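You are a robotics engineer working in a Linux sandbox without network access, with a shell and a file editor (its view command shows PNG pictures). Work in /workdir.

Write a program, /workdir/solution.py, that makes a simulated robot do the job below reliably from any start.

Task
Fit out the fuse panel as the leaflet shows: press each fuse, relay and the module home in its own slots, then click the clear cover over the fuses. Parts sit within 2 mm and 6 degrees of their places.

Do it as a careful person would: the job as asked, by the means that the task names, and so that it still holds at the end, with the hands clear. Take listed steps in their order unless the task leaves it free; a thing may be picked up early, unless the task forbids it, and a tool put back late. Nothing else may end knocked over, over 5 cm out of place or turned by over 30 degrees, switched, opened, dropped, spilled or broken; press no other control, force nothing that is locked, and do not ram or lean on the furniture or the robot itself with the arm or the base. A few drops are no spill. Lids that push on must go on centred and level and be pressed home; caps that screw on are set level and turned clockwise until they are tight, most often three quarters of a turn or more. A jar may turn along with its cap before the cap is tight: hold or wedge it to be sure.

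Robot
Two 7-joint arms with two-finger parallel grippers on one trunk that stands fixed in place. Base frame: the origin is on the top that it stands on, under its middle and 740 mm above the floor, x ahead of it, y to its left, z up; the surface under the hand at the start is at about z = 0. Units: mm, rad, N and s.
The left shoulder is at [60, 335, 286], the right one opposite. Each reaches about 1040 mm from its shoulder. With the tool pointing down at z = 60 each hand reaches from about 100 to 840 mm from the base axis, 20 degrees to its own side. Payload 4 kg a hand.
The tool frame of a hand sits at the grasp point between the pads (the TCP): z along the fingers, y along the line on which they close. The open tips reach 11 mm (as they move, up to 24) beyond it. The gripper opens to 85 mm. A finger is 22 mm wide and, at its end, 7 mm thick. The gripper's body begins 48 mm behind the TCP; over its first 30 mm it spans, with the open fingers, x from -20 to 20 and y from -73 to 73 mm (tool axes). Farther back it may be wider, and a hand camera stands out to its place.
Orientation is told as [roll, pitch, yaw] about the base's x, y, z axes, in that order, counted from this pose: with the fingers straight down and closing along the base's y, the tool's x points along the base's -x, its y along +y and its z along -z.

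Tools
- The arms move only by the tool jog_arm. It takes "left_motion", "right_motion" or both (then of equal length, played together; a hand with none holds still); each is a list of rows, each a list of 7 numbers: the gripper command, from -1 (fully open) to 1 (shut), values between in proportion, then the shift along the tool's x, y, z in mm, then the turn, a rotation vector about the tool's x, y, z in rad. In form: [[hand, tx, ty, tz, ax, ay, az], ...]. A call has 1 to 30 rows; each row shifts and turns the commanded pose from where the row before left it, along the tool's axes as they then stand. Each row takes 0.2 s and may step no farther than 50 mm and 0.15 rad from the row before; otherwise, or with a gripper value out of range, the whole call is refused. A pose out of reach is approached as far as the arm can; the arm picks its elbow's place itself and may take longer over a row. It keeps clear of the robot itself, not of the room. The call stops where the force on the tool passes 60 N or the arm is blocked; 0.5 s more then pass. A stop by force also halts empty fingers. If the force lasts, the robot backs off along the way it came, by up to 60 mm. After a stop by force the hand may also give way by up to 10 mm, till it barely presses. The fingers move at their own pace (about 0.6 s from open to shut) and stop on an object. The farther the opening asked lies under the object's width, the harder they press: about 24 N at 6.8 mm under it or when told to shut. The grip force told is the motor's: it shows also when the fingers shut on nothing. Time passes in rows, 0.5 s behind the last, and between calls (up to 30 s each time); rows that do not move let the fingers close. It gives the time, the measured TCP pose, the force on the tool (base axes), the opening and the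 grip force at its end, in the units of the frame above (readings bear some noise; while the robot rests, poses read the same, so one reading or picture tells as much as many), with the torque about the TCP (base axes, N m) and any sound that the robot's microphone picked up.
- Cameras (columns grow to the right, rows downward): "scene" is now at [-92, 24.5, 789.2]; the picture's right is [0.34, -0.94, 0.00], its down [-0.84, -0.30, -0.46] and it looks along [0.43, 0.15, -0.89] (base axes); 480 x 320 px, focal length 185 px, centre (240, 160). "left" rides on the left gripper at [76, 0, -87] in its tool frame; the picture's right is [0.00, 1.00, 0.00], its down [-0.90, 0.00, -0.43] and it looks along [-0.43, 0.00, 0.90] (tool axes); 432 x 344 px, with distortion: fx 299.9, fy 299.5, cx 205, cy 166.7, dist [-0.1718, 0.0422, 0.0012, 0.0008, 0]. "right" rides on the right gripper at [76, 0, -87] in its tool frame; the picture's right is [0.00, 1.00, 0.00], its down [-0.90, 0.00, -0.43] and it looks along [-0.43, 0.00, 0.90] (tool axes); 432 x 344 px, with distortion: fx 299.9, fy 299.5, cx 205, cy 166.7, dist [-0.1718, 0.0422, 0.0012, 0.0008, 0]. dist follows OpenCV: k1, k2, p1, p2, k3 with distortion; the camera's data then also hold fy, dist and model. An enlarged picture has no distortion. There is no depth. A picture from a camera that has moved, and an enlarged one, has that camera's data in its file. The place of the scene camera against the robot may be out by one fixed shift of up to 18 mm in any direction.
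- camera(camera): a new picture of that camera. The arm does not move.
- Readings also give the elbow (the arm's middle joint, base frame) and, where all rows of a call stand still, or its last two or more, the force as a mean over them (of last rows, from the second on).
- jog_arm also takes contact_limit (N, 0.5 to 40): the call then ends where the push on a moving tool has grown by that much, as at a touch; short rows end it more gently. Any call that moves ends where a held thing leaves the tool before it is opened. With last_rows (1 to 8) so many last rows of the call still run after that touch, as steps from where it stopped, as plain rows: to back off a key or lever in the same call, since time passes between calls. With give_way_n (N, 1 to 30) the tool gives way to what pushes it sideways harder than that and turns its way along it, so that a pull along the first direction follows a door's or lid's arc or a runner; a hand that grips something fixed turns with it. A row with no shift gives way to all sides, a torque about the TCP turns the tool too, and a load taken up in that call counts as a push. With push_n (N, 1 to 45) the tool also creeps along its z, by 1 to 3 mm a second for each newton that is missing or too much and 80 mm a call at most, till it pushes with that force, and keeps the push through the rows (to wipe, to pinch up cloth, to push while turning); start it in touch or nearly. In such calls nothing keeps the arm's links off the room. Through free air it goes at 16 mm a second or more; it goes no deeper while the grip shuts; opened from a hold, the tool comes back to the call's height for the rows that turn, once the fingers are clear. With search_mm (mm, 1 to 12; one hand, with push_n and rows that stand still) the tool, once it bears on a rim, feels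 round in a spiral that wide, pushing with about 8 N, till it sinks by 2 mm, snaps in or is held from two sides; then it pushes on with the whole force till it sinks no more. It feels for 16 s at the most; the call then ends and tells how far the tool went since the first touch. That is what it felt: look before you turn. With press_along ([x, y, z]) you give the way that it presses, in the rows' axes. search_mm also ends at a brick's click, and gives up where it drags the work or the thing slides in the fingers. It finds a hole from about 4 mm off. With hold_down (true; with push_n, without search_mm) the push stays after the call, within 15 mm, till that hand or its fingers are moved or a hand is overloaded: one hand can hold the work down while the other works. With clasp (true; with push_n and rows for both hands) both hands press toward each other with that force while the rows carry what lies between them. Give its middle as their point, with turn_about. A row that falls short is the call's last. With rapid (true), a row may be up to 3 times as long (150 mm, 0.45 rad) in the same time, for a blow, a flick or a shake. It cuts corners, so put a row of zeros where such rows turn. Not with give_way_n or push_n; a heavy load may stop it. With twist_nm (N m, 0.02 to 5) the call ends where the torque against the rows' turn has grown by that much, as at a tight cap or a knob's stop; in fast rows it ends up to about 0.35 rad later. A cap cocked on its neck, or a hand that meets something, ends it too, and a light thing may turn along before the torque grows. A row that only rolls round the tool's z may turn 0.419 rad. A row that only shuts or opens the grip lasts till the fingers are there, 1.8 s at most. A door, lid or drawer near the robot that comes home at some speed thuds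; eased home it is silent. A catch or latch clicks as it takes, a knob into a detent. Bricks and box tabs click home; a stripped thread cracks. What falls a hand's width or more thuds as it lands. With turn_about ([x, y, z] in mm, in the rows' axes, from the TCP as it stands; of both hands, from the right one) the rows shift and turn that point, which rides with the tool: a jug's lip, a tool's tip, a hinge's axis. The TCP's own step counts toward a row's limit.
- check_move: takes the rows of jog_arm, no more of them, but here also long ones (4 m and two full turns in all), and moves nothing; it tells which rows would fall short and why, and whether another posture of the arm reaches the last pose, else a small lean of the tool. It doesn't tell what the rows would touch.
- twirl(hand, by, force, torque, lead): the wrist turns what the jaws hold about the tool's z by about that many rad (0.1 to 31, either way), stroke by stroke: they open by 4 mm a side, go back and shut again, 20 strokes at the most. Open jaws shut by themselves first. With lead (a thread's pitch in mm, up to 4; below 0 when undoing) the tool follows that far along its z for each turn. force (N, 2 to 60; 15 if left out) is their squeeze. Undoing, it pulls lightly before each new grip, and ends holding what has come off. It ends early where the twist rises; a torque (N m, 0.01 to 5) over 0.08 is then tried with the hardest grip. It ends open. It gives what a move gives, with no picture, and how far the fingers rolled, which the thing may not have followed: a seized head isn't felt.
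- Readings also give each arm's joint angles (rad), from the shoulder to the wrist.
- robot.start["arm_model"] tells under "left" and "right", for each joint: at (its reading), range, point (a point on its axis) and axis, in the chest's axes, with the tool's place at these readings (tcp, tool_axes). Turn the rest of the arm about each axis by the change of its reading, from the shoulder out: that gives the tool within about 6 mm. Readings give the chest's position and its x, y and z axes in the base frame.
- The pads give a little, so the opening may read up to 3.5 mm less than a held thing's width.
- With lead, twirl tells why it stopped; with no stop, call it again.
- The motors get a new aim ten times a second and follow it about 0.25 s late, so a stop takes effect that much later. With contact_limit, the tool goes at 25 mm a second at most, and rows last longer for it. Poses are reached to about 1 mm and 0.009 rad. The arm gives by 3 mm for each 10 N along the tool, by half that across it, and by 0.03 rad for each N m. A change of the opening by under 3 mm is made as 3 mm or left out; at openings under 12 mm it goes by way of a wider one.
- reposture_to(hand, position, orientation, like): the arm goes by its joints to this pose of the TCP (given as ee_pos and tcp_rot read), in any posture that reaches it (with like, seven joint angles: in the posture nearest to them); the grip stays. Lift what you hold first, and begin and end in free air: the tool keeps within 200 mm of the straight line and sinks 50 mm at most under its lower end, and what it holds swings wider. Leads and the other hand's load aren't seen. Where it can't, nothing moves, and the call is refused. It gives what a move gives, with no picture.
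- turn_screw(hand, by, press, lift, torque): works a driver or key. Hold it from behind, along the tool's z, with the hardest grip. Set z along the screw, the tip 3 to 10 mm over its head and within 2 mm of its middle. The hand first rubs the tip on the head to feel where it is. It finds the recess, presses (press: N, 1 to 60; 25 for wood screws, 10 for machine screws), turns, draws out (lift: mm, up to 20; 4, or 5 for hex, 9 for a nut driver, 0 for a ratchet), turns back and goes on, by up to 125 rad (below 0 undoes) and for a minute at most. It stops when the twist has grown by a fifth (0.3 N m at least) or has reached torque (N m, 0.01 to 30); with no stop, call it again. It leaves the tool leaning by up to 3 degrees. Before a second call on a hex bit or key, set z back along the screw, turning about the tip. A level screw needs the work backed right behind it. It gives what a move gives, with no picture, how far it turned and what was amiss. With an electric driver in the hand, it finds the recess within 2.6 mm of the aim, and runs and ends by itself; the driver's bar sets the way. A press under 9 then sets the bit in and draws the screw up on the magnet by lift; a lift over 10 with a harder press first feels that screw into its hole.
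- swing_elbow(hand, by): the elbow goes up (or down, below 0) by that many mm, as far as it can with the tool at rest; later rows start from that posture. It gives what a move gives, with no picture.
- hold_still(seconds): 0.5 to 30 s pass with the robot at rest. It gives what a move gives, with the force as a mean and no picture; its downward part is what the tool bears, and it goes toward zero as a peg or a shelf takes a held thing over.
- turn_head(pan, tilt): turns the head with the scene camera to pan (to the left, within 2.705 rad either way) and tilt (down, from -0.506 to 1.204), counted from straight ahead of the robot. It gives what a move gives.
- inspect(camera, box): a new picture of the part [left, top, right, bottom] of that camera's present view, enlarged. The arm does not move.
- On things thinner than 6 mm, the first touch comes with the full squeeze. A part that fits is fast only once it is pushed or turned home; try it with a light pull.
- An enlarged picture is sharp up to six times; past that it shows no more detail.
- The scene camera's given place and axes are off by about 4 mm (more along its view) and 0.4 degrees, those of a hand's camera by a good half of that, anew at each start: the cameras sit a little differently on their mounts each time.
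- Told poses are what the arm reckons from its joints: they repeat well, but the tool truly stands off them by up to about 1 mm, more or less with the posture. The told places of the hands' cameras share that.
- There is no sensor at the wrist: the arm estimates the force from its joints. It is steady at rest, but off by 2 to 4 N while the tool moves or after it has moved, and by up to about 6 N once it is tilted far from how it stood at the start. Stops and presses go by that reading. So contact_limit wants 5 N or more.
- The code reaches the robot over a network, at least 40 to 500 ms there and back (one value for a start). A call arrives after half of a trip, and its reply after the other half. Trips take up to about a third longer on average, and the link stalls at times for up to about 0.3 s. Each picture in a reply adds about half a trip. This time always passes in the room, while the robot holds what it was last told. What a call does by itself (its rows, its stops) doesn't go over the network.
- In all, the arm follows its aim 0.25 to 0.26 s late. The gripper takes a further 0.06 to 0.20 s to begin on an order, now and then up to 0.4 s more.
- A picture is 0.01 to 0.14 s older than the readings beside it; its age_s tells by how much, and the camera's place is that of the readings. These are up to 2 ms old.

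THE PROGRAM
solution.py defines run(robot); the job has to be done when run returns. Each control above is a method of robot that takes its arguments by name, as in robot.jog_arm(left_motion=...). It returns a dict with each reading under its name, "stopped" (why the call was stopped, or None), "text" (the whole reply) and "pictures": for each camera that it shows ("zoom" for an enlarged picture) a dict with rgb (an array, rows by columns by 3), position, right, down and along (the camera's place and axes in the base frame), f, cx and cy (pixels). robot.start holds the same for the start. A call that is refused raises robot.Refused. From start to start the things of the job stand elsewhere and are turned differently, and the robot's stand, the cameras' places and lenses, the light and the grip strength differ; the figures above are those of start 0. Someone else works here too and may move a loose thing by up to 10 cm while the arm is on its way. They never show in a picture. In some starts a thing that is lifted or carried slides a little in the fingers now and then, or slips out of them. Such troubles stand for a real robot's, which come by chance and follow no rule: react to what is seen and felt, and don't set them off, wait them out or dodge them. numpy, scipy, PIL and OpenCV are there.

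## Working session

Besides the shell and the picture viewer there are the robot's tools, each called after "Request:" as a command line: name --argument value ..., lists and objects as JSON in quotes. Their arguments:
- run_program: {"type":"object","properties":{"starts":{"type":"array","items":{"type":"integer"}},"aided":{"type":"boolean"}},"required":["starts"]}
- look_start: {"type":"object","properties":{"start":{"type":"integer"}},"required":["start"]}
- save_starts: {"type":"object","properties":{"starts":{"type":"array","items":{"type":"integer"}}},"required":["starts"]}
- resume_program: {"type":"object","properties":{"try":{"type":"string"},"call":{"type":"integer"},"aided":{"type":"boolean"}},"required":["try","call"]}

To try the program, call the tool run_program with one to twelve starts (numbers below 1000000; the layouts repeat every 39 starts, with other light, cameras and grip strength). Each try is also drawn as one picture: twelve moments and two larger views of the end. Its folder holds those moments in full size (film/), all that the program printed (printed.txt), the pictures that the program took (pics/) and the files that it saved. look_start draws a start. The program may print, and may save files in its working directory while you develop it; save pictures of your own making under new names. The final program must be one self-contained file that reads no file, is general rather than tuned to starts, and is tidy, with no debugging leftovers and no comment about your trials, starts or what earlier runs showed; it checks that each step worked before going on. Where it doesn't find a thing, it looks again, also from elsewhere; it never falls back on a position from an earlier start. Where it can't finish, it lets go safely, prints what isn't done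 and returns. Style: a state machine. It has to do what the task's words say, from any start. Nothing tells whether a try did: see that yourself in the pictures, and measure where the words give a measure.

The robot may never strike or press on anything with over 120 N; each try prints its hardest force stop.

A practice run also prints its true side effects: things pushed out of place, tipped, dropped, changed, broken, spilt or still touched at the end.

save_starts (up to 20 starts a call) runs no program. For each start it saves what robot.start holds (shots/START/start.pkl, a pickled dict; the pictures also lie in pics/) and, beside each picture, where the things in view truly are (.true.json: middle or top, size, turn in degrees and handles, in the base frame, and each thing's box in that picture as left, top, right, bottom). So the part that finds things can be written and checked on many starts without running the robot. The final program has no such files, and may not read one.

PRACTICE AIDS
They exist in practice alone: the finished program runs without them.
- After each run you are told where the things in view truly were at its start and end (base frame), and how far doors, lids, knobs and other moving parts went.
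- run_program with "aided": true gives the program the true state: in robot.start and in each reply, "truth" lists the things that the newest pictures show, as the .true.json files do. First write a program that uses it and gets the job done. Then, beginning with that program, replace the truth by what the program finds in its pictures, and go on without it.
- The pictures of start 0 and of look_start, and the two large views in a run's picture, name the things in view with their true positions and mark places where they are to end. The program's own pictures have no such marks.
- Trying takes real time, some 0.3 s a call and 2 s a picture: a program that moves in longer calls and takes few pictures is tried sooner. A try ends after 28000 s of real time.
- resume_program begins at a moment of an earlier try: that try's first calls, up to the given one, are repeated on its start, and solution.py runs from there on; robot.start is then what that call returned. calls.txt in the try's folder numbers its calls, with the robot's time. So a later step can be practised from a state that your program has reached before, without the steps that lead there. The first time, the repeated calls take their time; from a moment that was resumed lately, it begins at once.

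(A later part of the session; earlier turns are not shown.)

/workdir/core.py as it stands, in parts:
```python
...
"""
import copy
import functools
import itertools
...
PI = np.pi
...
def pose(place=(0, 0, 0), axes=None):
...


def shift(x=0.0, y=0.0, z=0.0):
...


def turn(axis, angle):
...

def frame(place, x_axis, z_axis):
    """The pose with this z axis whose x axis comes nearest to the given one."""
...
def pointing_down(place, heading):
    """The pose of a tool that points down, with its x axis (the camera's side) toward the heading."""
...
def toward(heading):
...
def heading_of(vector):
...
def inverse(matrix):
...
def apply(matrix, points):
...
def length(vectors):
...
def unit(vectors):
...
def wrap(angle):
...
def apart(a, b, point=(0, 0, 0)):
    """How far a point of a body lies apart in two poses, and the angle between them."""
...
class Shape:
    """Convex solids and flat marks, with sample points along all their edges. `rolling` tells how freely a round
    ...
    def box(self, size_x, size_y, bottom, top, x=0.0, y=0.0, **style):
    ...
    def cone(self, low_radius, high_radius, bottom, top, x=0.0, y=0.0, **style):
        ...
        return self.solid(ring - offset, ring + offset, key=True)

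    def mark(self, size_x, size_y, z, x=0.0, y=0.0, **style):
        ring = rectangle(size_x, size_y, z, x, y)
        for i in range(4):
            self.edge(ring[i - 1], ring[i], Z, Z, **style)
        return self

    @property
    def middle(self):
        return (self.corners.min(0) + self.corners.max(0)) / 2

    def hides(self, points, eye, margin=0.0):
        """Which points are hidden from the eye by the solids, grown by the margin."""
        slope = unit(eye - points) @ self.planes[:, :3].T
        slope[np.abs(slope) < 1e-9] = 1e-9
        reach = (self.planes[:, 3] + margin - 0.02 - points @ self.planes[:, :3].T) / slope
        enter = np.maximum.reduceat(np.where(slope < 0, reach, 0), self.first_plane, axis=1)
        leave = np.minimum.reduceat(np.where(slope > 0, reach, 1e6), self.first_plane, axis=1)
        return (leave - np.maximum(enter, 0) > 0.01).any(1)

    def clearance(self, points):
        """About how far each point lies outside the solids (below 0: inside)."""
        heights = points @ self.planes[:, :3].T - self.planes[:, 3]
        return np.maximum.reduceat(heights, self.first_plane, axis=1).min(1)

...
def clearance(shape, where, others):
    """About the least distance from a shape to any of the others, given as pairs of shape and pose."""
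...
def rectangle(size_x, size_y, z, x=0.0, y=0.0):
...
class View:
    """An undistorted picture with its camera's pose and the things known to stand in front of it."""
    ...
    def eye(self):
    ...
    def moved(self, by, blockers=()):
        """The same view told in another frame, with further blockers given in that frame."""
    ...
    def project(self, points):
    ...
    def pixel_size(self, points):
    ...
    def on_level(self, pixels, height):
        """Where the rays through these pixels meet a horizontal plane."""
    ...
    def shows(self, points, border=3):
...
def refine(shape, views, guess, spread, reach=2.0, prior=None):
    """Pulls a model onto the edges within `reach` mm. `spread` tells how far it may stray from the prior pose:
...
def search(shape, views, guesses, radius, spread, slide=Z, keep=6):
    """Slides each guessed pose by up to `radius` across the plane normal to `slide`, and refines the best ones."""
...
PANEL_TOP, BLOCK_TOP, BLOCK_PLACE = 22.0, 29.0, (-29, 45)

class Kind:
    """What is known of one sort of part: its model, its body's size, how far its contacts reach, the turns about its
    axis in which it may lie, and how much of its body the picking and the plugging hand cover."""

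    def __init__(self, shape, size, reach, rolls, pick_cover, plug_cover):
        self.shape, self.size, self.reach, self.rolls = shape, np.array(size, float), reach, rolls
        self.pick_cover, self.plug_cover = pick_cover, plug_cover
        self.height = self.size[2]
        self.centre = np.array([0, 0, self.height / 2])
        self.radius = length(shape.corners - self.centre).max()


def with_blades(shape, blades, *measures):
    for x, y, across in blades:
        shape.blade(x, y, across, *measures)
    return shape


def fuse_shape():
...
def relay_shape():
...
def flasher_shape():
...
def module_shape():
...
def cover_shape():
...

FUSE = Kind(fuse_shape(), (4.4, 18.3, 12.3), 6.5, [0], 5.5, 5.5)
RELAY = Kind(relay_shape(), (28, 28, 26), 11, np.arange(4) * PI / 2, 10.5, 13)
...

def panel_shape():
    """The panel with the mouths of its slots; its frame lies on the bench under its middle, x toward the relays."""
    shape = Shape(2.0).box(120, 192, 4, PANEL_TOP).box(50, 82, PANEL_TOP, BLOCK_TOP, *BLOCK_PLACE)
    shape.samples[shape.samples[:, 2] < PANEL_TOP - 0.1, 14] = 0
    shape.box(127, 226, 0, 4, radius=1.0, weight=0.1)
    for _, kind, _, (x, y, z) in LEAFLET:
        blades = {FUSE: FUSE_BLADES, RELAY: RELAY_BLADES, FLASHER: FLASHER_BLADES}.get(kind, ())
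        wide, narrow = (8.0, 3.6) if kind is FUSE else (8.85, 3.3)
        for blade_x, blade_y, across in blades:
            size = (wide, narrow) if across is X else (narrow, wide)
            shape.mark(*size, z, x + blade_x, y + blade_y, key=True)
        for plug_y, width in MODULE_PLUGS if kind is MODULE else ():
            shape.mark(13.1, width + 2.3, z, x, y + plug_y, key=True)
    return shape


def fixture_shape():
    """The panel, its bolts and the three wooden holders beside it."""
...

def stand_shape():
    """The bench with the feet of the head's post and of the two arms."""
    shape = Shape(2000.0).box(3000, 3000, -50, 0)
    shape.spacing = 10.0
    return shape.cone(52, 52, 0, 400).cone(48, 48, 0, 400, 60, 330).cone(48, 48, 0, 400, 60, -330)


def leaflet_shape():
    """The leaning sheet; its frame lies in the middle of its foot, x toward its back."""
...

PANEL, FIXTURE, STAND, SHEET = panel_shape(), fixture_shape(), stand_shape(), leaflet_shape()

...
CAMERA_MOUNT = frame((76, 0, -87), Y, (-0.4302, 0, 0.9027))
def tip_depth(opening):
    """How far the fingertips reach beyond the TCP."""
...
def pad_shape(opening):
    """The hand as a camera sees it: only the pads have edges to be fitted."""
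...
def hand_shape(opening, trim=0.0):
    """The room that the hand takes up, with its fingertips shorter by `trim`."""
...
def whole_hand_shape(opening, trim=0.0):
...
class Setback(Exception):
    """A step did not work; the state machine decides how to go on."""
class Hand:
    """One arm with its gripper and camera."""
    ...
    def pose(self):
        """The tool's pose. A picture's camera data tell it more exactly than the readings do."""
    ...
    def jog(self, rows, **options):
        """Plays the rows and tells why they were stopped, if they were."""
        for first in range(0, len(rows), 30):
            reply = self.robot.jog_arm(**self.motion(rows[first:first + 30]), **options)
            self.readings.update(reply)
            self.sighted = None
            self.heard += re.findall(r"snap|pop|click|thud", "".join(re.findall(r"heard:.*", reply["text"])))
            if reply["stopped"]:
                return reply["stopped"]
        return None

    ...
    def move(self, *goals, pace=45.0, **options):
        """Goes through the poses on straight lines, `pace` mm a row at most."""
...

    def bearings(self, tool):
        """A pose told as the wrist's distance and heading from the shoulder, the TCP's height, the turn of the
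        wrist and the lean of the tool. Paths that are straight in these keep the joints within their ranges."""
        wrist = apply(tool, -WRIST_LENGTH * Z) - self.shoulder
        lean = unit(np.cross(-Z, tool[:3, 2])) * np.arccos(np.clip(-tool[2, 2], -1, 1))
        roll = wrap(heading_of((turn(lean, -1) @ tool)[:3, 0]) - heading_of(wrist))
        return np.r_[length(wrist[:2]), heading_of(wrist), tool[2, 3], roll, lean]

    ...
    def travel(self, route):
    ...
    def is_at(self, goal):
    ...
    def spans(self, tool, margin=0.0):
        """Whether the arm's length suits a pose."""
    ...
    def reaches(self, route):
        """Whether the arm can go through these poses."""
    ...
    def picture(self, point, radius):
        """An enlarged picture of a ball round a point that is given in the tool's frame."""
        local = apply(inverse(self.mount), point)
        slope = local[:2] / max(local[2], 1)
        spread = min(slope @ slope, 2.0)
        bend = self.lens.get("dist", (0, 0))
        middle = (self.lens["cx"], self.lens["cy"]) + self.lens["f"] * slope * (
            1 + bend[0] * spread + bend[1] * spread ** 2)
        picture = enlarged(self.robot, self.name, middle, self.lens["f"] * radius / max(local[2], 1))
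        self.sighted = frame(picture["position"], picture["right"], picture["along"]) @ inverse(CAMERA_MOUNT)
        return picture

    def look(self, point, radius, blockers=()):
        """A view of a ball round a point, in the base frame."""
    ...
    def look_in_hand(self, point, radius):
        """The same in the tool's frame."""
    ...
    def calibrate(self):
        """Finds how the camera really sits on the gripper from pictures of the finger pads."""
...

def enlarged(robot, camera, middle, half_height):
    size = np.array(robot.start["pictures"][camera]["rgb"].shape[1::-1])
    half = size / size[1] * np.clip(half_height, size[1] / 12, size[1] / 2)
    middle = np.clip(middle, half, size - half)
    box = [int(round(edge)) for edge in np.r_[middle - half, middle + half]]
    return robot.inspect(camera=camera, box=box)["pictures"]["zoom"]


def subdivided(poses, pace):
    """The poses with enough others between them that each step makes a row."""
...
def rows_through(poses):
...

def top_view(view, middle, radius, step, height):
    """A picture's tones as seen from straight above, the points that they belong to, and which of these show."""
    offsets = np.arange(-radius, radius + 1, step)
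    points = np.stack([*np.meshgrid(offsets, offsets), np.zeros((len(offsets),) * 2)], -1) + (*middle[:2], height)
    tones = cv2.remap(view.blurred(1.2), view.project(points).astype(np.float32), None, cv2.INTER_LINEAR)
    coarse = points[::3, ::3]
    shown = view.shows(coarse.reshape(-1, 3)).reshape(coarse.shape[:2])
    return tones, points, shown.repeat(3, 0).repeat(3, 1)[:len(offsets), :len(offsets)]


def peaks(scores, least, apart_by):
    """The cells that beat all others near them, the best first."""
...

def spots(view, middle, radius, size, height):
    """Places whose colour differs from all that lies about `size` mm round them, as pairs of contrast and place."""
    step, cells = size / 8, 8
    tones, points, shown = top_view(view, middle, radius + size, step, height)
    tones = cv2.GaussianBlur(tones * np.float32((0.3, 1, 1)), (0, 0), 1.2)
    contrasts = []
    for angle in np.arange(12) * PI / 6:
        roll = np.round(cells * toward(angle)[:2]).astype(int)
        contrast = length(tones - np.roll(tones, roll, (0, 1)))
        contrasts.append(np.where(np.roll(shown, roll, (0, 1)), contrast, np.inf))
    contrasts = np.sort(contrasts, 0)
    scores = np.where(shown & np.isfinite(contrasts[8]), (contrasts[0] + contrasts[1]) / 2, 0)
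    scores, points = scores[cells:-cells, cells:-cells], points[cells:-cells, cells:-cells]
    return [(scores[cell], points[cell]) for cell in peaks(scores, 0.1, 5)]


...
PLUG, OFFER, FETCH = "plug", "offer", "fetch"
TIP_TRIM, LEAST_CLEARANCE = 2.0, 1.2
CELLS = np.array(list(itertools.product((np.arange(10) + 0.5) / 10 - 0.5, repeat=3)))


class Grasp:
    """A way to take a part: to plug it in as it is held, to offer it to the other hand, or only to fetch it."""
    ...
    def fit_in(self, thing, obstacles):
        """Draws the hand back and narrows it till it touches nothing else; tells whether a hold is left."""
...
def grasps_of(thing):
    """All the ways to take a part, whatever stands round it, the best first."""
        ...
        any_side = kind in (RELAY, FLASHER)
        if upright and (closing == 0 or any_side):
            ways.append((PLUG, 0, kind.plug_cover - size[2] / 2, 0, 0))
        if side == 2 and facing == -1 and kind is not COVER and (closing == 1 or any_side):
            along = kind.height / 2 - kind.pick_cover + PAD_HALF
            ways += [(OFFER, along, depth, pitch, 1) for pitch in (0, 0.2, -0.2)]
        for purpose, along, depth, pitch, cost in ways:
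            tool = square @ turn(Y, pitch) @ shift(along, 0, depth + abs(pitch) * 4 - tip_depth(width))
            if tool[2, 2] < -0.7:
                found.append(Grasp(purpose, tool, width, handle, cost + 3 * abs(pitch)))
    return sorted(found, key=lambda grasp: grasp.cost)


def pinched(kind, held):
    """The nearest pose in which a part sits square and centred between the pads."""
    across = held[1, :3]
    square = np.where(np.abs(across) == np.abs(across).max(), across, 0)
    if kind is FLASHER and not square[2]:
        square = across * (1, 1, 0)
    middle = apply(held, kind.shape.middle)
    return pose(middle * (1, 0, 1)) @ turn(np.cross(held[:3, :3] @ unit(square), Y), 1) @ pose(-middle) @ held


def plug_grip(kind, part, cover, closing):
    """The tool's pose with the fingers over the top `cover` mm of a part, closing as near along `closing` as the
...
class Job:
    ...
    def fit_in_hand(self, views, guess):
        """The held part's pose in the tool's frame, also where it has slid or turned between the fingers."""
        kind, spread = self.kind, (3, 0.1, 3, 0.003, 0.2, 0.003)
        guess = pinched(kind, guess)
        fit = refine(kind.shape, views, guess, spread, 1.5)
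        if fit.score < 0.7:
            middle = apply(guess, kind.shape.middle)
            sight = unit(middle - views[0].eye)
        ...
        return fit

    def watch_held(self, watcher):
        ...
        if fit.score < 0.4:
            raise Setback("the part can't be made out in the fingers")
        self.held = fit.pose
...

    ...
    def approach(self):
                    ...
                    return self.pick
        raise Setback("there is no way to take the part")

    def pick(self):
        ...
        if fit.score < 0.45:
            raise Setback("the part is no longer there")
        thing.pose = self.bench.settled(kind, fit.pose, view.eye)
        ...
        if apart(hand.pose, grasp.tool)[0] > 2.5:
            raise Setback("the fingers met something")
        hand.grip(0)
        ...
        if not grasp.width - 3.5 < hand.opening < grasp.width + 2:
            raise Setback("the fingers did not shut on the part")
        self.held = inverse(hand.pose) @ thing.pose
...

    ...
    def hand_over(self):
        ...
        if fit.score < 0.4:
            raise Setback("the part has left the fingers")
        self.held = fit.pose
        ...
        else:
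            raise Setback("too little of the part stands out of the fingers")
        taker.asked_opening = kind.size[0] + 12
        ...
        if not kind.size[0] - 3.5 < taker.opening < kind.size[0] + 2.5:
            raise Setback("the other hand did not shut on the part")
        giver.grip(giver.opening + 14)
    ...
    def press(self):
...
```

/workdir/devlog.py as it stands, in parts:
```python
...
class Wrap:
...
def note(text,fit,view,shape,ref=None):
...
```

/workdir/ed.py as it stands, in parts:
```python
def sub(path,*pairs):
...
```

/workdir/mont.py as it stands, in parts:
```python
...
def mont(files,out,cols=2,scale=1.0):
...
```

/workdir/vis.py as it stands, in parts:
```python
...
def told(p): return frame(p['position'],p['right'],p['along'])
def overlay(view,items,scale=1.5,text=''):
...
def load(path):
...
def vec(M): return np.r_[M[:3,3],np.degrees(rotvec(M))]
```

```bash
cd /workdir && cat > t6.py <<'E'
from vis import *
ims=[]
for s in (1,4,11,19):
    D=pickle.load(open(f'runs/018_start{s}/data.pkl','rb')); T=D['truth']; t=T['fuse panel leaflet']
    sheet=pose([*t['centre'][:2],0])@turn(Z,np.radians(t['yaw']+90))@shift(-96)
    v=View(D['zl'],told(D['zl']))
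    S=Shape(5).box(140,140,0,6,330,430).cone(60,60,0,100,330,430)
    ims.append(overlay(v,[(SHEET,sheet),(FIXTURE,pose(D['panel'])),(S,pose(D['panel']))],1.5))
mont(ims,'v/a.png',2)
E
python t6.py
```

```text
(no output)
```

View /workdir/v/a.png

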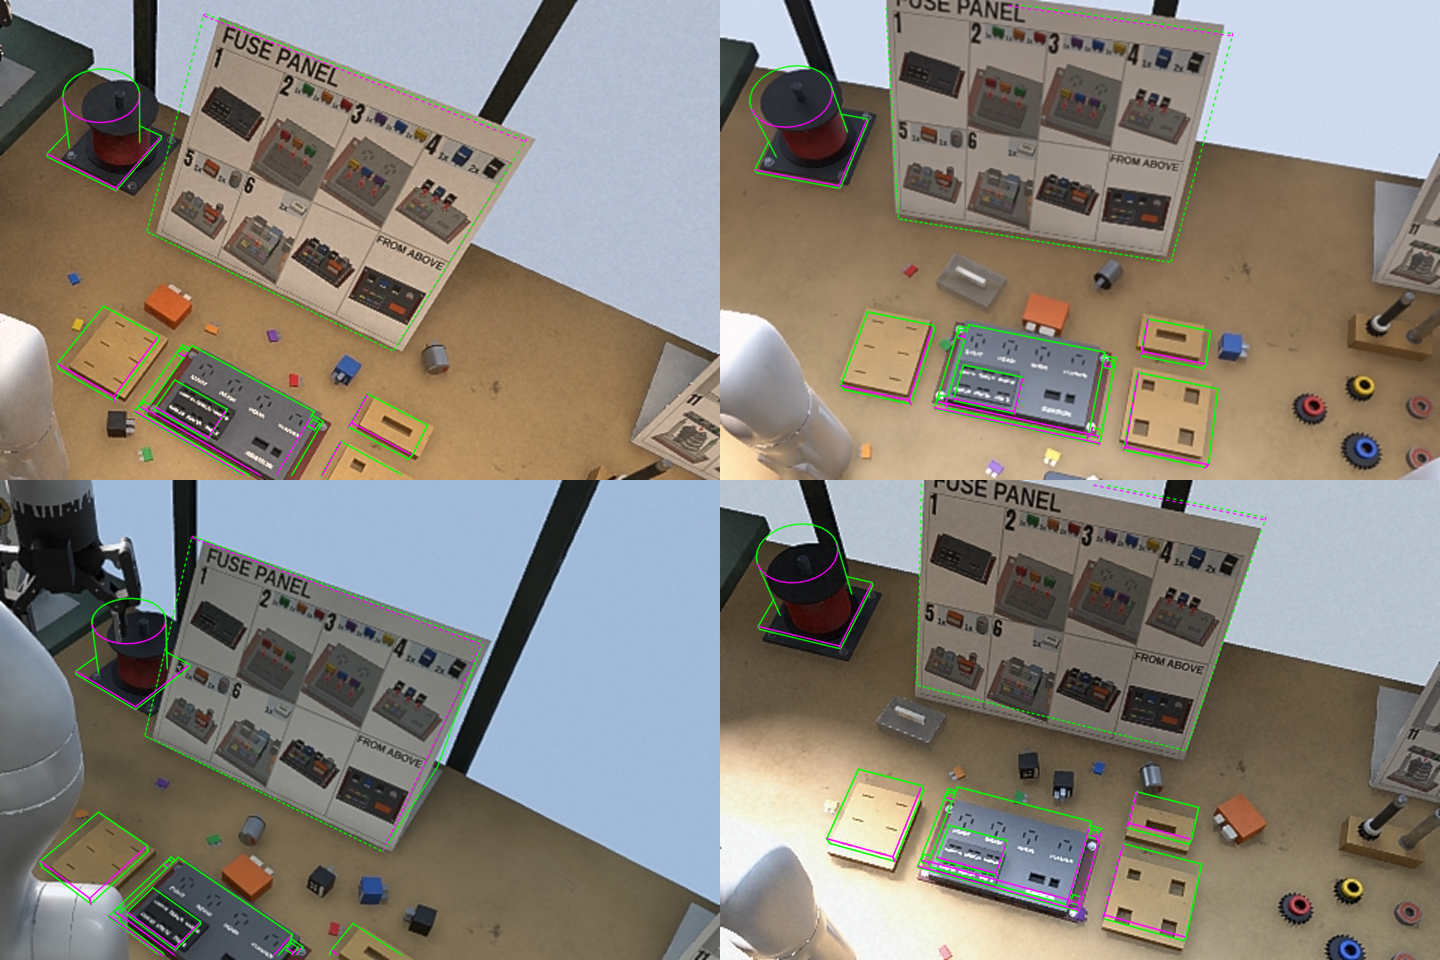

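```bash
cd /workdir && python - <<'E'
from ed import *
# ---- models
between('src/40_models.py','class Kind:','def with_blades','''class Kind:
    """What is known of one sort of part: its model, its body's size, how far its contacts reach, the turns about its
    axis in which it may lie, how much of its body the picking and the plugging hand cover, and how far from home its
    seat begins to resist."""

    def __init__(self, shape, size, reach, rolls, pick_cover, plug_cover, stall):
        self.shape, self.size, self.reach, self.rolls = shape, np.array(size, float), reach, rolls
        self.pick_cover, self.plug_cover, self.stall = pick_cover, plug_cover, stall
        self.height = self.size[2]
        self.centre = np.array([0, 0, self.height / 2])
        self.radius = length(shape.corners - self.centre).max()


''')
between('src/40_models.py','FUSE = Kind(','def panel_shape','''FUSE = Kind(fuse_shape(), (4.4, 18.3, 12.3), 6.5, [0], 5.5, 5.5, 4.7)
RELAY = Kind(relay_shape(), (28, 28, 26), 11, np.arange(4) * PI / 2, 10.5, 13, 5.5)
FLASHER = Kind(flasher_shape(), (30, 30, 34), 11, np.arange(12) * PI / 6, 14, 17, 5.5)
MODULE = Kind(module_shape(), (24, 58, 44), 11, [0, PI], 20, 20, 5.5)
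COVER = Kind(cover_shape(), (55.6, 87.6, 35), 0, [0], 0, 10, 4.0)
RIB_SIZE = np.array([8.0, 48.0, 12.0])

Step = collections.namedtuple("Step", "name kind colour seat")

# The leaflet's steps in their order, with the seats in the panel's frame.
LEAFLET = (
    Step("red fuse (LAMP 10)", FUSE, "red", (-14, 72, BLOCK_TOP)),
    Step("orange fuse (DIAL 5)", FUSE, "orange", (-14, 45, BLOCK_TOP)),
    Step("green fuse (MAIN 30)", FUSE, "green", (-14, 18, BLOCK_TOP)),
    Step("yellow fuse (FAN 20)", FUSE, "yellow", (-40, 72, BLOCK_TOP)),
    Step("blue fuse (IGN 15)", FUSE, "blue", (-40, 45, BLOCK_TOP)),
    Step("purple fuse (TAIL 3)", FUSE, "purple", (-40, 18, BLOCK_TOP)),
    Step("black relay (START)", RELAY, "grey", (33, 72, PANEL_TOP)),
    Step("blue relay (BEAM)", RELAY, "blue", (33, 26, PANEL_TOP)),
    Step("black relay (HORN)", RELAY, "grey", (33, -20, PANEL_TOP)),
    Step("ignition module", MODULE, "orange", (-25, -56, PANEL_TOP)),
    Step("flasher relay", FLASHER, "grey", (33, -70, PANEL_TOP)),
    Step("fuse cover", COVER, "grey", (*BLOCK_PLACE, PANEL_TOP)),
)


''')
sub('src/40_models.py','def stand_shape():','''def surroundings_shape():
    """The room to keep out of, in the panel's frame: the wire spool, the gearbox station and the window."""
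    shape = Shape(20.0).cone(75, 75, 0, 125, 335, 420).cone(24, 24, 0, 20, 38, -390).box(70, 130, 0, 120, 168, -500)
    shape.spacing = 2000.0
    return shape.box(300, 600, 0, 25, 90, -735).box(220, 460, 0, 270, 350, -680).box(100, 2400, 0, 900, 480)


def stand_shape():''',
'PANEL, FIXTURE, STAND, SHEET = panel_shape(), fixture_shape(), stand_shape(), leaflet_shape()','''PANEL, FIXTURE, SURROUNDINGS = panel_shape(), fixture_shape(), surroundings_shape()
STAND, SHEET = stand_shape(), leaflet_shape()''')
sub('src/10_math.py','import copy\n','import collections\nimport copy\n')
# ---- hand
sub('src/50_hand.py','''    def bearings(self, tool):''','''    def press(self, home, stall, forces):
        """Pushes the tool down to `home` against a resistance that begins `stall` mm above it, with one force after
        the other till something snaps, and eases off. The arm's give is made up for, so that the push is straight."""
        give, aim = self.give, self.pose
        path = [shift(z=stall) @ home, pose(Z * stall - give * 12) @ home]
        for force in forces:
            path.append(pose(-give * force) @ home)
            stopped = self.jog(rows_through(subdivided([aim, *path], 3.0)))
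            if stopped:
                raise Setback(f"the push was stopped ({stopped})")
            aim, path = path[-1], []
            log("push", force, vec(inverse(home) @ self.pose)[:3] * (1, 1, -1), self.force, self.heard)
            if self.snapped:
                break
        self.jog(rows_through([aim, self.pose]))

    def bearings(self, tool):''',
'''    @property
    def give(self):''','''    @property
    def is_holding(self):
        return self.asked_opening == 0 and self.opening > 2.5

    @property
    def snapped(self):
        return self.heard[-1:] in (["snap"], ["click"])

    @property
    def give(self):''',
'r"snap|pop|click|thud"','r"snap|click|pop"',
'''def enlarged(robot''','''def told_camera(picture):
    return frame(picture["position"], picture["right"], picture["along"])


def enlarged(robot''',
'frame(picture["position"], picture["right"], picture["along"]) @ inverse(CAMERA_MOUNT)','told_camera(picture) @ inverse(CAMERA_MOUNT)')
E
cat > src/60_bench.py <<'E'


# -------------------------------------------------------------------------------------------------------- the bench

LEVELS = (4.0, 14.0, PANEL_TOP, BLOCK_TOP)


class Thing:
    """A part as it was last seen."""

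    def __init__(self, kind, colour, where):
        self.kind, self.colour, self.pose = kind, colour, where

    @property
    def place(self):
        return apply(self.pose, self.kind.centre)

    def covers(self, place):
        return self.kind.shape.clearance(apply(inverse(self.pose), [(*place[:2], self.place[2])]))[0] < 4


class Bench:
    """Where everything is known to be."""

    def __init__(self):
        self.panel = self.sheet = None
        self.loose, self.fitted = [], []

    def seat(self, step):
        return self.panel @ pose(step.seat)

    @property
    def things(self):
        return self.loose + [Thing(step.kind, step.colour, self.seat(step)) for step in self.fitted]

    @property
    def tall_obstacles(self):
        found = [(STAND, np.eye(4)), (SURROUNDINGS, self.panel), (SHEET, self.sheet)]
        return [(shape, where) for shape, where in found if where is not None]

    def low_obstacles(self, place, without=None):
        return [(FIXTURE, self.panel)] + [(thing.kind.shape, thing.pose) for thing in self.things
                                          if thing is not without and length(thing.place[:2] - place[:2]) < 130]

    def obstacles(self, place, without=None):
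        return self.tall_obstacles + self.low_obstacles(place, without)

    def floor(self, points):
        """The height of the highest surface under each point, give or take a few mm."""
        local = apply(inverse(self.panel), points)
        heights = np.zeros(len(points))
        for level in LEVELS:
            inside = FIXTURE.clearance(local * (1, 1, 0) + (level - 0.01) * Z) < 0
            heights[inside & (points[:, 2] > level - 3)] = level
        return heights

    def footing(self, view, place, rise):
        """The point of support of a thing that the view shows at a place, with its middle `rise` above that point."""
        for level in (*LEVELS[::-1], 0.0):
            middle = view.on_level(view.project(place), level + rise)
            if self.floor(middle[None])[0] >= level:
                return middle - rise * Z

    def settled(self, kind, where, eye):
        """A fitted pose slid along the line of sight till it rests on what lies under it."""
        corners = apply(where, kind.shape.corners)
        gap = (corners[:, 2] - self.floor(corners)).min()
        sight = apply(where, kind.centre) - eye
        return pose(-sight * gap / sight[2]) @ where if abs(gap) < 4 + length(sight) / 100 else where

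    def free_places(self, hands):
        """Places on the bare bench that the hands reach well, the roomiest first."""
        places = np.array([(x, y, 8.0) for x in range(130, 520, 20) for y in range(-260, 261, 20)])
        room = np.full(len(places), 55.0)
        for shape, where in self.tall_obstacles[1:] + [(FIXTURE, self.panel)] + [
                (thing.kind.shape, thing.pose) for thing in self.loose]:
            room = np.minimum(room, shape.clearance(apply(inverse(where), places)))
        stretch = np.max([np.abs(length(places[:, :2] - hand.shoulder[:2]) - 470) for hand in hands], 0)
        merits = room - 0.05 * stretch - np.maximum(stretch - 170, 0) - np.maximum(170 - length(places), 0)
        return places[np.argsort(-merits)] * (1, 1, 0)
E
python - <<'E'
from ed import *
between('src/65_spot.py','def spots(',None,'''def spots(view, middle, radius, size, least):
    """Places whose colour differs from all that lies about `size` mm round them, the plainest first."""
    cells = 8
    tones, points, shown = top_view(view, middle, radius + size, size / cells, min(20, size - 12))
    tones = cv2.GaussianBlur(tones * np.float32((0.3, 1, 1)), (0, 0), 1.2)
    contrasts = []
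    for angle in np.arange(12) * PI / 6:
        roll = np.round(cells * toward(angle)[:2]).astype(int)
        contrast = length(tones - np.roll(tones, roll, (0, 1)))
        contrasts.append(np.where(np.roll(shown, roll, (0, 1)), contrast, np.inf))
    contrasts = np.sort(contrasts, 0)
    scores = np.where(shown & np.isfinite(contrasts[8]), (contrasts[0] + contrasts[1]) / 2, 0)
    scores, points = scores[cells:-cells, cells:-cells], points[cells:-cells, cells:-cells]
    return [points[cell] for cell in peaks(scores, least, 5)]


def panel_places(view):
    """Places where a grey slab of the panel's size lies on the yellowish bench, the likeliest first."""
    step = 6
    tones, points, shown = top_view(view, (300, 0), 720, step, PANEL_TOP)
    greyness = np.where(shown, tones[..., 2], 0).astype(np.float32)
    sides = [np.roll(cv2.blur(greyness, box), roll, (0, 1))
             for box, roll in (((5, 30), (0, 14)), ((5, 30), (0, -14)), ((20, 5), (23, 0)), ((20, 5), (-23, 0)))]
    scores = cv2.blur(greyness, (19, 31)) - np.sort(sides, 0)[1:].mean(0)
    return [points[cell] * (1, 1, 0) for cell in peaks(scores * (np.abs(points[..., 0] - 300) < 200), 0.05, 10)]


def colour_at(view, points):
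    """The name of the colour that the view shows at these points."""
    pixels = view.project(points[view.shows(points)]).round().astype(int)
    colours = view.rgb[pixels[:, 1], pixels[:, 0]].astype(float)
    if not len(colours):
        return None
    brightness = colours.max(1)
    colours = colours[brightness <= max(240, np.percentile(brightness, 20))]
    hue, saturation, value = cv2.cvtColor(np.median(colours, 0).astype(np.float32)[None, None], cv2.COLOR_RGB2HSV)[0, 0]
    LAST[:] = hue, saturation, value
    if saturation < 0.4:
        return "grey"
    return min(HUES, key=lambda name: abs(wrap(np.radians(hue - HUES[name]))))


def colour_of(view, kind, where):
    return colour_at(view, apply(where, kind.centre + 0.7 * CELLS * kind.size))


def resting_poses(kind, place, odd):
    """The poses in which a part usually rests at a place, or the odd ones: tilted, on end or sunk in a hole."""
    lying = [turn(Y, PI / 2) @ turn(Z, roll) for roll in kind.rolls[::1 + 2 * (kind is FLASHER)]]
    attitudes = [np.eye(4)] if kind is COVER else lying
    if odd:
        tilt = 0.55 if kind is FUSE else 0.3
        attitudes = [turn(axis, tilt) @ attitude for attitude in attitudes[:2] for axis in (X, Y, -X, -Y)]
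        attitudes += [turn(X, PI), turn(X, PI / 2), lying[0] if kind is COVER else np.eye(4)]
    rises = [-apply(attitude, kind.shape.corners - kind.centre)[:, 2].min() for attitude in attitudes]
    sunk = [(np.eye(4), rises[-1] - 12)] if odd and kind is not COVER else []
    return [pose(place + Z * rise) @ turn(Z, heading) @ attitude @ pose(-kind.centre)
            for attitude, rise in [*zip(attitudes, rises), *sunk] for heading in np.arange(24) * PI / 12]


def recognise(kind, view, place, odd):
    """The best fit of a kind of part that rests near a place."""
    tilt = 0.25 if odd else 0.06
    return search(kind.shape, [view], resting_poses(kind, place, odd), 4 + kind.radius / 2,
                  (9, 9, 3, tilt, tilt, 1))[0]


def rolled(kind, where):
    """The poses that a part's body can't tell from the given one."""
    return [where @ turn(Z, roll) for roll in kind.rolls]
''')
sub('src/65_spot.py','def top_view(','''HUES = {"red": 355, "orange": 27, "yellow": 53, "green": 135, "blue": 215, "purple": 272}
CELLS = np.array(list(itertools.product((np.arange(10) + 0.5) / 10 - 0.5, repeat=3)))
LAST = [0, 0, 0]

# For each size of spot: how far round it the bench is bare, the contrast that it usually has, and what it may be.
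SPOT_SIZES = ((18, 0.35, (FUSE,)), (32, 0.27, (RELAY, FLASHER)), (60, 0.19, (MODULE, COVER)))


def top_view(''')
sub('src/70_grasp.py','CELLS = np.array(list(itertools.product((np.arange(10) + 0.5) / 10 - 0.5, repeat=3)))\n','MOST_LEAN = 0.85\n',
'''            if tool[2, 2] < -0.7:
                found.append(Grasp(purpose, tool, width, handle, cost + 3 * abs(pitch)))
''','''            if tool[2, 2] < -0.7:
                awry = laying_down(kind, inverse(tool) @ where)[1] if purpose == FETCH else 0
                found.append(Grasp(purpose, tool, width, handle, cost + 3 * abs(pitch) + 5 * awry))
''',
'''def pinched(''','''def laying_down(kind, held):
    """The lean of the tool, from pointing down, that brings a held part nearest to its usual resting pose, and the
    angle that is still missing then."""
    ups = [Z] if kind is COVER else [X, -X] + [Y, -Y] * (kind is RELAY)
    if kind is FLASHER:
        ups = [unit(-held[2, :3] * (1, 1, 0) - 1e-3 * held[0, :3] * (1, 1, 0))]
    up = min((held[:3, :3] @ up for up in ups), key=lambda up: up[2])
    angle = np.arccos(np.clip(-up[2], -1, 1))
    return turn(unit(np.cross(up, -Z) + 1e-6 * Y), min(angle, MOST_LEAN)), max(angle - MOST_LEAN, 0)


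def pinched(''')
E
cat > src/80_job.py <<'E'


# ------------------------------------------------------------------------------------------------ the state machine

MOST_ROUNDS = 12
MEETING_PLACE = np.array([350.0, 0.0, 165.0])
TILES = sorted(itertools.product((-185, 0, 175), (-300, -100, 100, 300)), key=lambda tile: abs(tile[1] - 40))


class Job:
    """Each state is a method that returns the next state. A state that finds its step gone wrong raises Setback."""

    def __init__(self, robot):
        self.robot, self.readings = robot, dict(robot.start)
        self.left, self.right = self.hands = [Hand(robot, self.readings, name) for name in ("left", "right")]
        self.bench = Bench()
        self.rounds = collections.Counter()
        self.setbacks_in_a_row = 0
        self.failed_grasps = []
        self.step = self.thing = self.grasp = self.last_seen = None
        self.holder = self.held = self.held_own_view = None
        self.plug_tries = 0

    def run(self):
        state = self.prepare
        while state:
            log("--", state.__name__)
            try:
                state = state()
            except (Setback, self.robot.Refused) as setback:
                print(f"{self.step.name if self.step else 'setting up'}: {setback}")
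                log("SETBACK", self.step and self.step.name, state.__name__, setback)
                self.setbacks_in_a_row += 1
                state = self.recover if self.setbacks_in_a_row < 8 else self.finish

    @property
    def kind(self):
        return self.step.kind

    @property
    def seat(self):
        return self.bench.seat(self.step)

    def other(self, hand):
        return self.right if hand is self.left else self.left

    # ------------------------------------------------------------------------------------------------ getting about

    def way(self, hand, goal, *onward):
        """A clear route to a goal, if the arm can go it and on through the further poses."""
        def room(tool):
            return clearance(whole_hand_shape(round(hand.asked_opening, -1)), tool, self.bench.tall_obstacles)

        if all(hand.spans(tool) for tool in (goal, *onward)):
            needed = min(20, room(hand.pose), room(goal)) - 2
            for height in (145, 215, 300) if self.bench.sheet is not None else (300,):
                route = hand.route(goal, height)
                if all(room(tool) > needed for tool in subdivided(route[:-1], 45)) and hand.reaches([*route, *onward]):
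                    return route
        return None

    def send(self, hand, goal):
        route = self.way(hand, goal)
        if not route:
            raise Setback(f"the {hand.name} hand has no way to where it is needed")
        hand.travel(route)

    def park(self, hand):
        if not hand.is_at(hand.rest):
            hand.travel(self.way(hand, hand.rest) or hand.route(hand.rest, 300))

    def look_over(self, place, radius, turned=0.0):
        """Takes the handiest hand above a place and looks at it; None if no hand gets there."""
        options, obstacles = [], self.bench.tall_obstacles
        ground = place + rectangle(140, 140, 3)
        for hand, standoff, roll in itertools.product(self.hands, (50, -10, 120), np.arange(-3, 5) * PI / 4):
            heading = heading_of(place - hand.shoulder) + roll
            tool = pointing_down(place + standoff * toward(heading) + 200 * Z, heading)
            hidden = STAND.hides(ground, apply(tool, hand.mount[:3, 3])).sum()
            cost = (0.3 * abs(roll - turned) + 0.02 * abs(standoff - 50) + 0.5 * hidden
                    + apart(hand.pose, tool)[0] / 400)
            if hand.spans(tool, 10):
                options.append((cost, hand, tool))
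        for _, hand, tool in sorted(options, key=lambda option: option[0]):
            if clearance(whole_hand_shape(85), tool, obstacles) > 25:
                self.park(self.other(hand))
                hand.asked_opening = 85
                route = self.way(hand, tool)
                if route:
                    hand.travel(route)
                    return hand, hand.look(place, radius, obstacles)
        return None, None

    # ------------------------------------------------------------------------------------------------------ finding

    def prepare(self):
        for hand in self.hands:
            for heading in (0, 1.2, -1.2):
                hand.travel(hand.route(hand.rest @ turn(Z, heading), 300))
                if hand.calibrate():
                    break
            else:
                raise Setback(f"the {hand.name} camera does not make out its fingers")
            self.park(hand)
            log(hand.name, vec(inverse(CAMERA_MOUNT) @ hand.mount))
        return self.find_panel

    def scene_view(self, place=None, radius=None):
        picture = self.robot.camera(camera="scene")["pictures"]["scene"]
        view = View(picture, told_camera(picture))
        if place is not None:
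            picture = enlarged(self.robot, "scene", view.project(place), radius / view.pixel_size(place))
        return View(picture, told_camera(picture))

    def find_panel(self):
        """Finds the panel and its leaflet with the head's camera, and measures the panel with a hand's."""
        bench, spread = self.bench, (30, 30, 3, 0.005, 0.005, 0.1)
        for pan in (None, 0.0, 0.6, -0.6):
            if pan is not None:
                self.robot.turn_head(pan=pan, tilt=1.1)
            for place in panel_places(self.scene_view())[:3]:
                view = self.scene_view(place, 170)
                panel = search(PANEL, [view], [pose(place) @ turn(Z, angle) for angle in (0, 0.1, -0.1)], 45, spread)[0]
                note("scene panel", panel, view, PANEL)
                if panel.score < 0.35:
                    continue
                view = self.scene_view(apply(panel.pose, (340, 0, 130)), 380)
                guesses = [panel.pose @ shift(245, y) @ turn(Z, angle) for y in (-90, 0, 90) for angle in (0, 0.1, -0.1)]
                sheet = search(SHEET, [view], guesses, 70, spread)[0]
                note("sheet", sheet, view, SHEET)
                bench.panel, bench.sheet = panel.pose, sheet.pose
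                _, view = self.look_over(panel.pose[:3, 3] * (1, 1, 0), 135)
                guess = pose(panel.pose[:3, 3] * (1, 1, 0)) @ turn(Z, heading_of(panel.pose[:3, 0]))
                close = search(PANEL, [view] if view else [], [guess], 30, (20, 20, 1, 0.003, 0.003, 0.05))[0]
                note("panel", close, view, PANEL)
                if close.score > 0.5 and sheet.score > 0.35:
                    bench.panel, bench.sheet = close.pose, pose((close.pose - panel.pose)[:3, 3]) @ sheet.pose
                    return self.survey
                for hand in self.hands:
                    self.park(hand)
                bench.panel = bench.sheet = None
        raise Setback("the panel and its leaflet are not to be seen")

    def missing(self, kind):
        """The colours of the parts of a kind that are still to be found."""
        wanted = collections.Counter(step.colour for step in LEAFLET if step.kind is kind)
        return wanted - collections.Counter(thing.colour for thing in self.bench.things if thing.kind is kind)

    def sweep(self, tile, thorough=False, turned=0.0):
        """Looks over one tile of the bench and adds the parts that it shows to the known ones."""
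        bench = self.bench
        hand, view = self.look_over(tile, 150, turned)
        for size, contrast, kinds in SPOT_SIZES if hand else ():
            for place in spots(view, tile, 140, size, contrast / (1 + 1.5 * thorough))[:10]:
                colour = colour_at(view, place + CELLS * size / 3)
                likely = [kind for kind in kinds if self.missing(kind)
                          and (thorough or kind is FUSE or colour in self.missing(kind))]
                outside = SURROUNDINGS.clearance(apply(inverse(bench.panel), [place]))[0] < -2
                if likely and not outside and not any(thing.covers(place) for thing in bench.things):
                    self.identify(hand, place, likely, thorough or size < 20)

    def identify(self, hand, place, kinds, also_odd):
        bench = self.bench
        view = hand.look(place, max(kind.radius for kind in kinds) * 1.3 + 8, bench.obstacles(place))
        best = None
        for odd in (False, True)[:1 + also_odd]:
            for kind in kinds:
                fit = recognise(kind, view, bench.footing(view, place, kind.size[0] / 2), odd)
                if not best or fit.merit > best[1].merit + 0.05 * odd:
                    best = kind, fit
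            if best[1].score > 0.72:
                break
        kind, fit = best
        thing = Thing(kind, colour_of(view, kind, fit.pose), bench.settled(kind, fit.pose, view.eye))
        good = fit.score > 0.55 and any(step.kind is kind and step.colour == thing.colour for step in LEAFLET)
        note(f"{'FOUND' if good else 'no'} {NAMES[kind]} {thing.colour} {np.round(LAST, 2)} {thing.place.round()}", fit, view, kind.shape)
        if good and not any(known.covers(thing.place) for known in bench.things):
            bench.loose.append(thing)

    def survey(self):
        for tile in TILES:
            if any(self.missing(step.kind) for step in LEAFLET):
                self.sweep(apply(self.bench.panel, (*tile, 0)))
        return self.choose

    def wanted(self):
        """The known loose parts that suit the present step."""
        return [thing for thing in self.bench.loose if (thing.kind, thing.colour) == (self.kind, self.step.colour)]

    def seek(self):
        """Looks for the present step's part, from where it was last seen outward, and then more closely."""
        tiles = [apply(self.bench.panel, (*tile, 0)) for tile in TILES]
        if self.last_seen is not None:
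            tiles = sorted([self.last_seen * (1, 1, 0), *tiles], key=lambda tile: length(tile - self.last_seen))
        near = [(tile, thorough, 0) for thorough in (False, True) for tile in tiles[:2]] * (self.last_seen is not None)
        for tile, thorough, turned in near + [(tile, thorough, turned) for thorough, turned in (
                (False, 0), (True, PI / 2), (True, -PI / 2)) for tile in tiles]:
            self.sweep(tile, thorough, turned)
            if self.wanted():
                return self.approach
        self.rounds[self.step] += MOST_ROUNDS // 2
        raise Setback("the part is nowhere to be seen")

    def choose(self):
        """Takes up the first open step of the leaflet; the cover goes on only over a full set of fuses."""
        open_steps = [step for step in LEAFLET if step not in self.bench.fitted]
        fuses_in = all(step.kind is not FUSE for step in open_steps)
        steps = [step for step in open_steps if self.rounds[step] < MOST_ROUNDS and (fuses_in or step.kind is not COVER)]
        if not steps:
            return self.finish
        if steps[0] is not self.step:
            self.step, self.last_seen, self.failed_grasps = steps[0], None, []
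        log("=====", self.step.name)
        self.rounds[self.step] += 1
        self.thing = self.holder = None
        self.plug_tries = self.setbacks_in_a_row = 0
        return self.approach if self.wanted() else self.seek
E
cat > src/85_pick.py <<'E'

    # ------------------------------------------------------------------------------------------------------ picking

    def can_plug(self, hand):
        return hand.spans(pointing_down(self.seat[:3, 3] + Z * (self.kind.height + self.kind.reach + 35), 0), 4)

    def takers(self, grasp):
        """The hands that can carry a grasp through to its purpose, the better placed first."""
        hands = [hand for hand in self.hands if hand.spans(grasp.tool) and (
            grasp.purpose == FETCH or self.can_plug(hand if grasp.purpose == PLUG else self.other(hand)))]
        return sorted(hands, key=lambda hand: abs(length(grasp.tool[:2, 3] - hand.shoulder[:2]) - 440))

    def approach(self):
        """Chooses a grasp and goes to just above it."""
        options = [(grasp, thing) for thing in self.wanted() for grasp in grasps_of(thing)]
        for grasp, thing in sorted(options, key=lambda option: option[0].cost):
            hands = self.takers(grasp)
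            if not hands or not grasp.fit_in(thing, self.bench.obstacles(thing.place, thing)):
                continue
            if any(np.dot(apart(grasp.tool, tool), (1, 20)) < 5 for tool in self.failed_grasps):
                continue
            for hand in hands:
                self.park(self.other(hand))
                hand.asked_opening = min(85, grasp.opening + 14)
                route = self.way(hand, grasp.tool @ shift(z=-70), grasp.tool)
                if route:
                    self.thing, self.grasp, self.holder, self.last_seen = thing, grasp, hand, thing.place
                    log("grasp", hand.name, grasp.purpose, grasp.cost, grasp.width, grasp.opening, grasp.share)
                    hand.travel(route)
                    return self.pick
        self.thing = self.wanted()[0]
        self.last_seen, self.failed_grasps = self.thing.place, []
        raise Setback("there is no way to take the part")

    def look_closely(self, hand, thing):
        """Measures a loose part anew; tells whether it lies about as it was thought to."""
        kind, before = thing.kind, thing.pose
        view = hand.look(apply(before, kind.shape.middle), kind.radius + 10, self.bench.obstacles(thing.place, thing))
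        tilt = 0.04 if np.abs(before[2, :3]).max() > 0.99 else 0.2
        fit = search(kind.shape, [view], rolled(kind, before), 7, (3, 3, 2, tilt, tilt, 0.1))[0]
        if fit.score < 0.7:
            footing = self.bench.footing(view, thing.place, kind.size[0] / 2)
            fit = max([fit] + [recognise(kind, view, footing, odd) for odd in (False, True)], key=lambda fit: fit.merit)
        note("above", fit, view, kind.shape, before)
        if fit.score < 0.45:
            raise Setback("the part is no longer there")
        thing.pose = self.bench.settled(kind, fit.pose, view.eye)
        return apart(thing.pose, before, kind.centre)[0] < 9 and thing.pose[:3, 2] @ before[:3, 2] > 0.95

    def pick(self):
        thing, hand, planned = self.thing, self.holder, self.grasp
        if hand.move(planned.tool @ shift(z=-28 - thing.kind.radius / 3), pace=5, contact_limit=8):
            self.failed_grasps.append(planned.tool)
            raise Setback("the hand met something")
        as_thought = self.look_closely(hand, thing)
        alike = [grasp for grasp in grasps_of(thing) if (grasp.purpose, grasp.width) == (planned.purpose, planned.width)]
        grasp = min(alike, key=lambda grasp: np.dot(apart(grasp.tool, planned.tool), (1, 40)), default=None)
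        if not as_thought or not grasp or not grasp.fit_in(thing, self.bench.obstacles(thing.place, thing)):
            hand.move(hand.pose @ shift(z=-30))
            return self.choose
        self.failed_grasps.append(grasp.tool)
        hand.grip(grasp.opening)
        hand.move(grasp.tool @ shift(z=-28))
        hand.move(grasp.tool @ shift(z=-6), pace=4, contact_limit=8)
        if apart(hand.pose, grasp.tool)[0] < 8:
            hand.move(grasp.tool, pace=2, contact_limit=8)
        if apart(hand.pose, grasp.tool)[0] > 2.5:
            raise Setback("the fingers met something")
        hand.grip(0)
        log("width", hand.opening, hand.force, self.readings[hand.name + "_finger_force"])
        if not max(grasp.width - 3.5, 2.5) < hand.opening < grasp.width + 2:
            hand.grip(grasp.opening)
            raise Setback("the fingers did not shut on the part")
        self.held = pinched(thing.kind, inverse(hand.pose) @ thing.pose)
        self.bench.loose.remove(thing)
        self.thing, self.failed_grasps = None, self.failed_grasps[:-1]
        if hand.move(shift(z=15) @ hand.pose, shift(z=15) @ hand.pose @ shift(z=-35), pace=10) or not hand.is_holding:
            raise Setback("the part did not come up with the hand")
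        return {PLUG: self.show, OFFER: self.hand_over, FETCH: self.put_down}[grasp.purpose]

    def put_down(self):
        """Lays the held part on a free piece of bench, where it can be taken in a better way."""
        hand, kind = self.holder, self.kind
        self.park(self.other(hand))
        fit = self.fit_in_hand([self.own_view()], self.held)
        self.held = fit.pose if fit.score > 0.5 else self.held
        lean, _ = laying_down(kind, self.held)
        outline = np.vstack([apply(self.held, kind.shape.corners), hand.shape.corners])
        for place, roll in itertools.product(self.bench.free_places(self.hands)[:40:4], (0, 1, -1, 2, -2, 3)):
            tool = pointing_down((0, 0, 0), heading_of(place - hand.shoulder) + roll) @ lean
            middle = apply(tool @ self.held, kind.centre)
            tool = pose(place - (*middle[:2], apply(tool, outline)[:, 2].min())) @ tool
            room = clearance(whole_hand_shape(round(hand.opening + 10)), shift(z=8) @ tool, self.bench.obstacles(place))
            route = room > 3 and self.way(hand, shift(z=40) @ tool, tool)
            if route:
                hand.travel(route)
                hand.move(shift(z=8) @ tool, pace=5, contact_limit=8)
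                hand.move(shift(z=-1) @ tool, pace=2, contact_limit=5)
                hand.grip(min(85, hand.opening + 12))
                hand.move(hand.pose @ shift(z=-45), pace=10)
                self.last_seen = place
                return self.choose
        raise Setback("there is no free place for the part")

    # ------------------------------------------------------------------------------------------------- handing over

    def own_view(self):
        return self.holder.look_in_hand(apply(self.held, self.kind.shape.middle), self.kind.radius + 8)

    def fit_in_hand(self, views, guess):
        """The held part's pose in the tool's frame, also where it has slid or turned between the fingers."""
        kind, spread = self.kind, (3, 0.1, 3, 0.003, 0.2, 0.003)
        guess = pinched(kind, guess)
        fit = refine(kind.shape, views, guess, spread, 1.5)
        if fit.score < 0.7:
            middle = apply(guess, kind.shape.middle)
            sight = unit(middle - views[0].eye)
            guesses = [pinched(kind, pose(middle + sight * depth) @ turn(Y, angle) @ pose(-middle) @ guess)
                       for angle in np.arange(-4, 5) * 0.13 for depth in (-4, 0, 4)]
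            fits = search(kind.shape, views, guesses, 10, (3, 0.5, 3, 0.003, 0.2, 0.003), sight, keep=4)
            fit = max(fit, refine(kind.shape, views, pinched(kind, fits[0].pose), spread, 1.0),
                      key=lambda fit: fit.merit)
        return fit

    def measure_held(self, views):
        """Takes the held part's pose, and the turn that its contacts show, from views in the holder's frame."""
        kind, fit = self.kind, self.fit_in_hand(views, self.held)
        if len(kind.rolls) > 1:
            fits = [refine(kind.shape, views, guess, (1, 0.1, 1, 0.003, 0.03, 0.003), 1.5) for guess in rolled(kind, fit.pose)]
            log("rolls", np.array([f.key_score for f in fits]))
            fit = max(fits, key=lambda fit: fit.merit)
        colour = colour_of(views[0], kind, fit.pose)
        note(f"held {self.holder.name} {colour} {np.round(LAST, 2)}", fit, views[0], kind.shape, self.held)
        if fit.score < 0.4:
            raise Setback("the part can't be made out in the fingers")
        self.held = fit.pose

    def watch_held(self, giver, taker):
        """Measures the held part with both cameras, once each has seen where the other hand's pads really are.
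        Returns the taker's pose in the giver's frame."""
        kind, lens = self.kind, inverse(giver.mount)
        middle = apply(self.holder.pose @ self.held, kind.shape.middle)
        tips = apply(taker.pose, Z * (tip_depth(taker.opening) - 8))
        from_giver = giver.look_in_hand(apply(inverse(giver.pose), (middle + tips) / 2),
                                        kind.radius + 8 + length(middle - tips) / 3)
        from_taker = taker.look_in_hand(apply(inverse(taker.pose), middle), kind.radius + 10)
        between = inverse(giver.pose) @ taker.pose
        part = [(kind.shape, lens @ (between if self.holder is taker else np.eye(4)) @ self.held)]
        view = from_giver.moved(lens, part)
        fit = refine(pad_shape(taker.opening), [view], lens @ between, (1.5, 1.5, 0.02, 0.001, 0.001, 0.002), 2.5)
        note("taker pads", fit, view, pad_shape(taker.opening), lens @ between)
        between = giver.mount @ fit.pose if fit.score > 0.4 else between
        if self.holder is giver:
            view = from_taker.moved(lens @ between, part)
            fit = refine(pad_shape(giver.opening), [view], lens, (0.2, 0.2, 1.5, 0.001, 0.001, 0.002), 2.0)
            note("giver pads", fit, view, pad_shape(giver.opening), lens)
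            between = inverse(fit.pose) @ lens @ between if fit.score > 0.35 else between
        into = np.eye(4) if self.holder is giver else inverse(between)
        self.measure_held([from_giver.moved(into, [(taker.shape, into @ between)]),
                           from_taker.moved(into @ between, [(giver.shape, into)])])
        if self.holder is taker:
            self.held_own_view = self.fit_in_hand([from_taker], self.held).pose
        return between

    def offering_pose(self, giver):
        return frame(MEETING_PLACE + 14 * giver.side * Y, (0, giver.side, -1), (0, -giver.side, -1))

    def hand_over(self):
        giver, kind = self.holder, self.kind
        taker = self.other(giver)
        self.send(giver, self.offering_pose(giver))
        self.measure_held([self.own_view()])
        closing = Z * np.sign(np.cross(giver.pose[:3, 2], giver.pose[:3, 0])[0])
        grip = giver.pose @ plug_grip(kind, self.held, kind.plug_cover, closing)
        taker.asked_opening = kind.size[0] + 20
        self.send(taker, grip @ shift(z=-90))
        taker.move(grip @ shift(z=-kind.plug_cover - 7), pace=20)
        between = self.watch_held(giver, taker)
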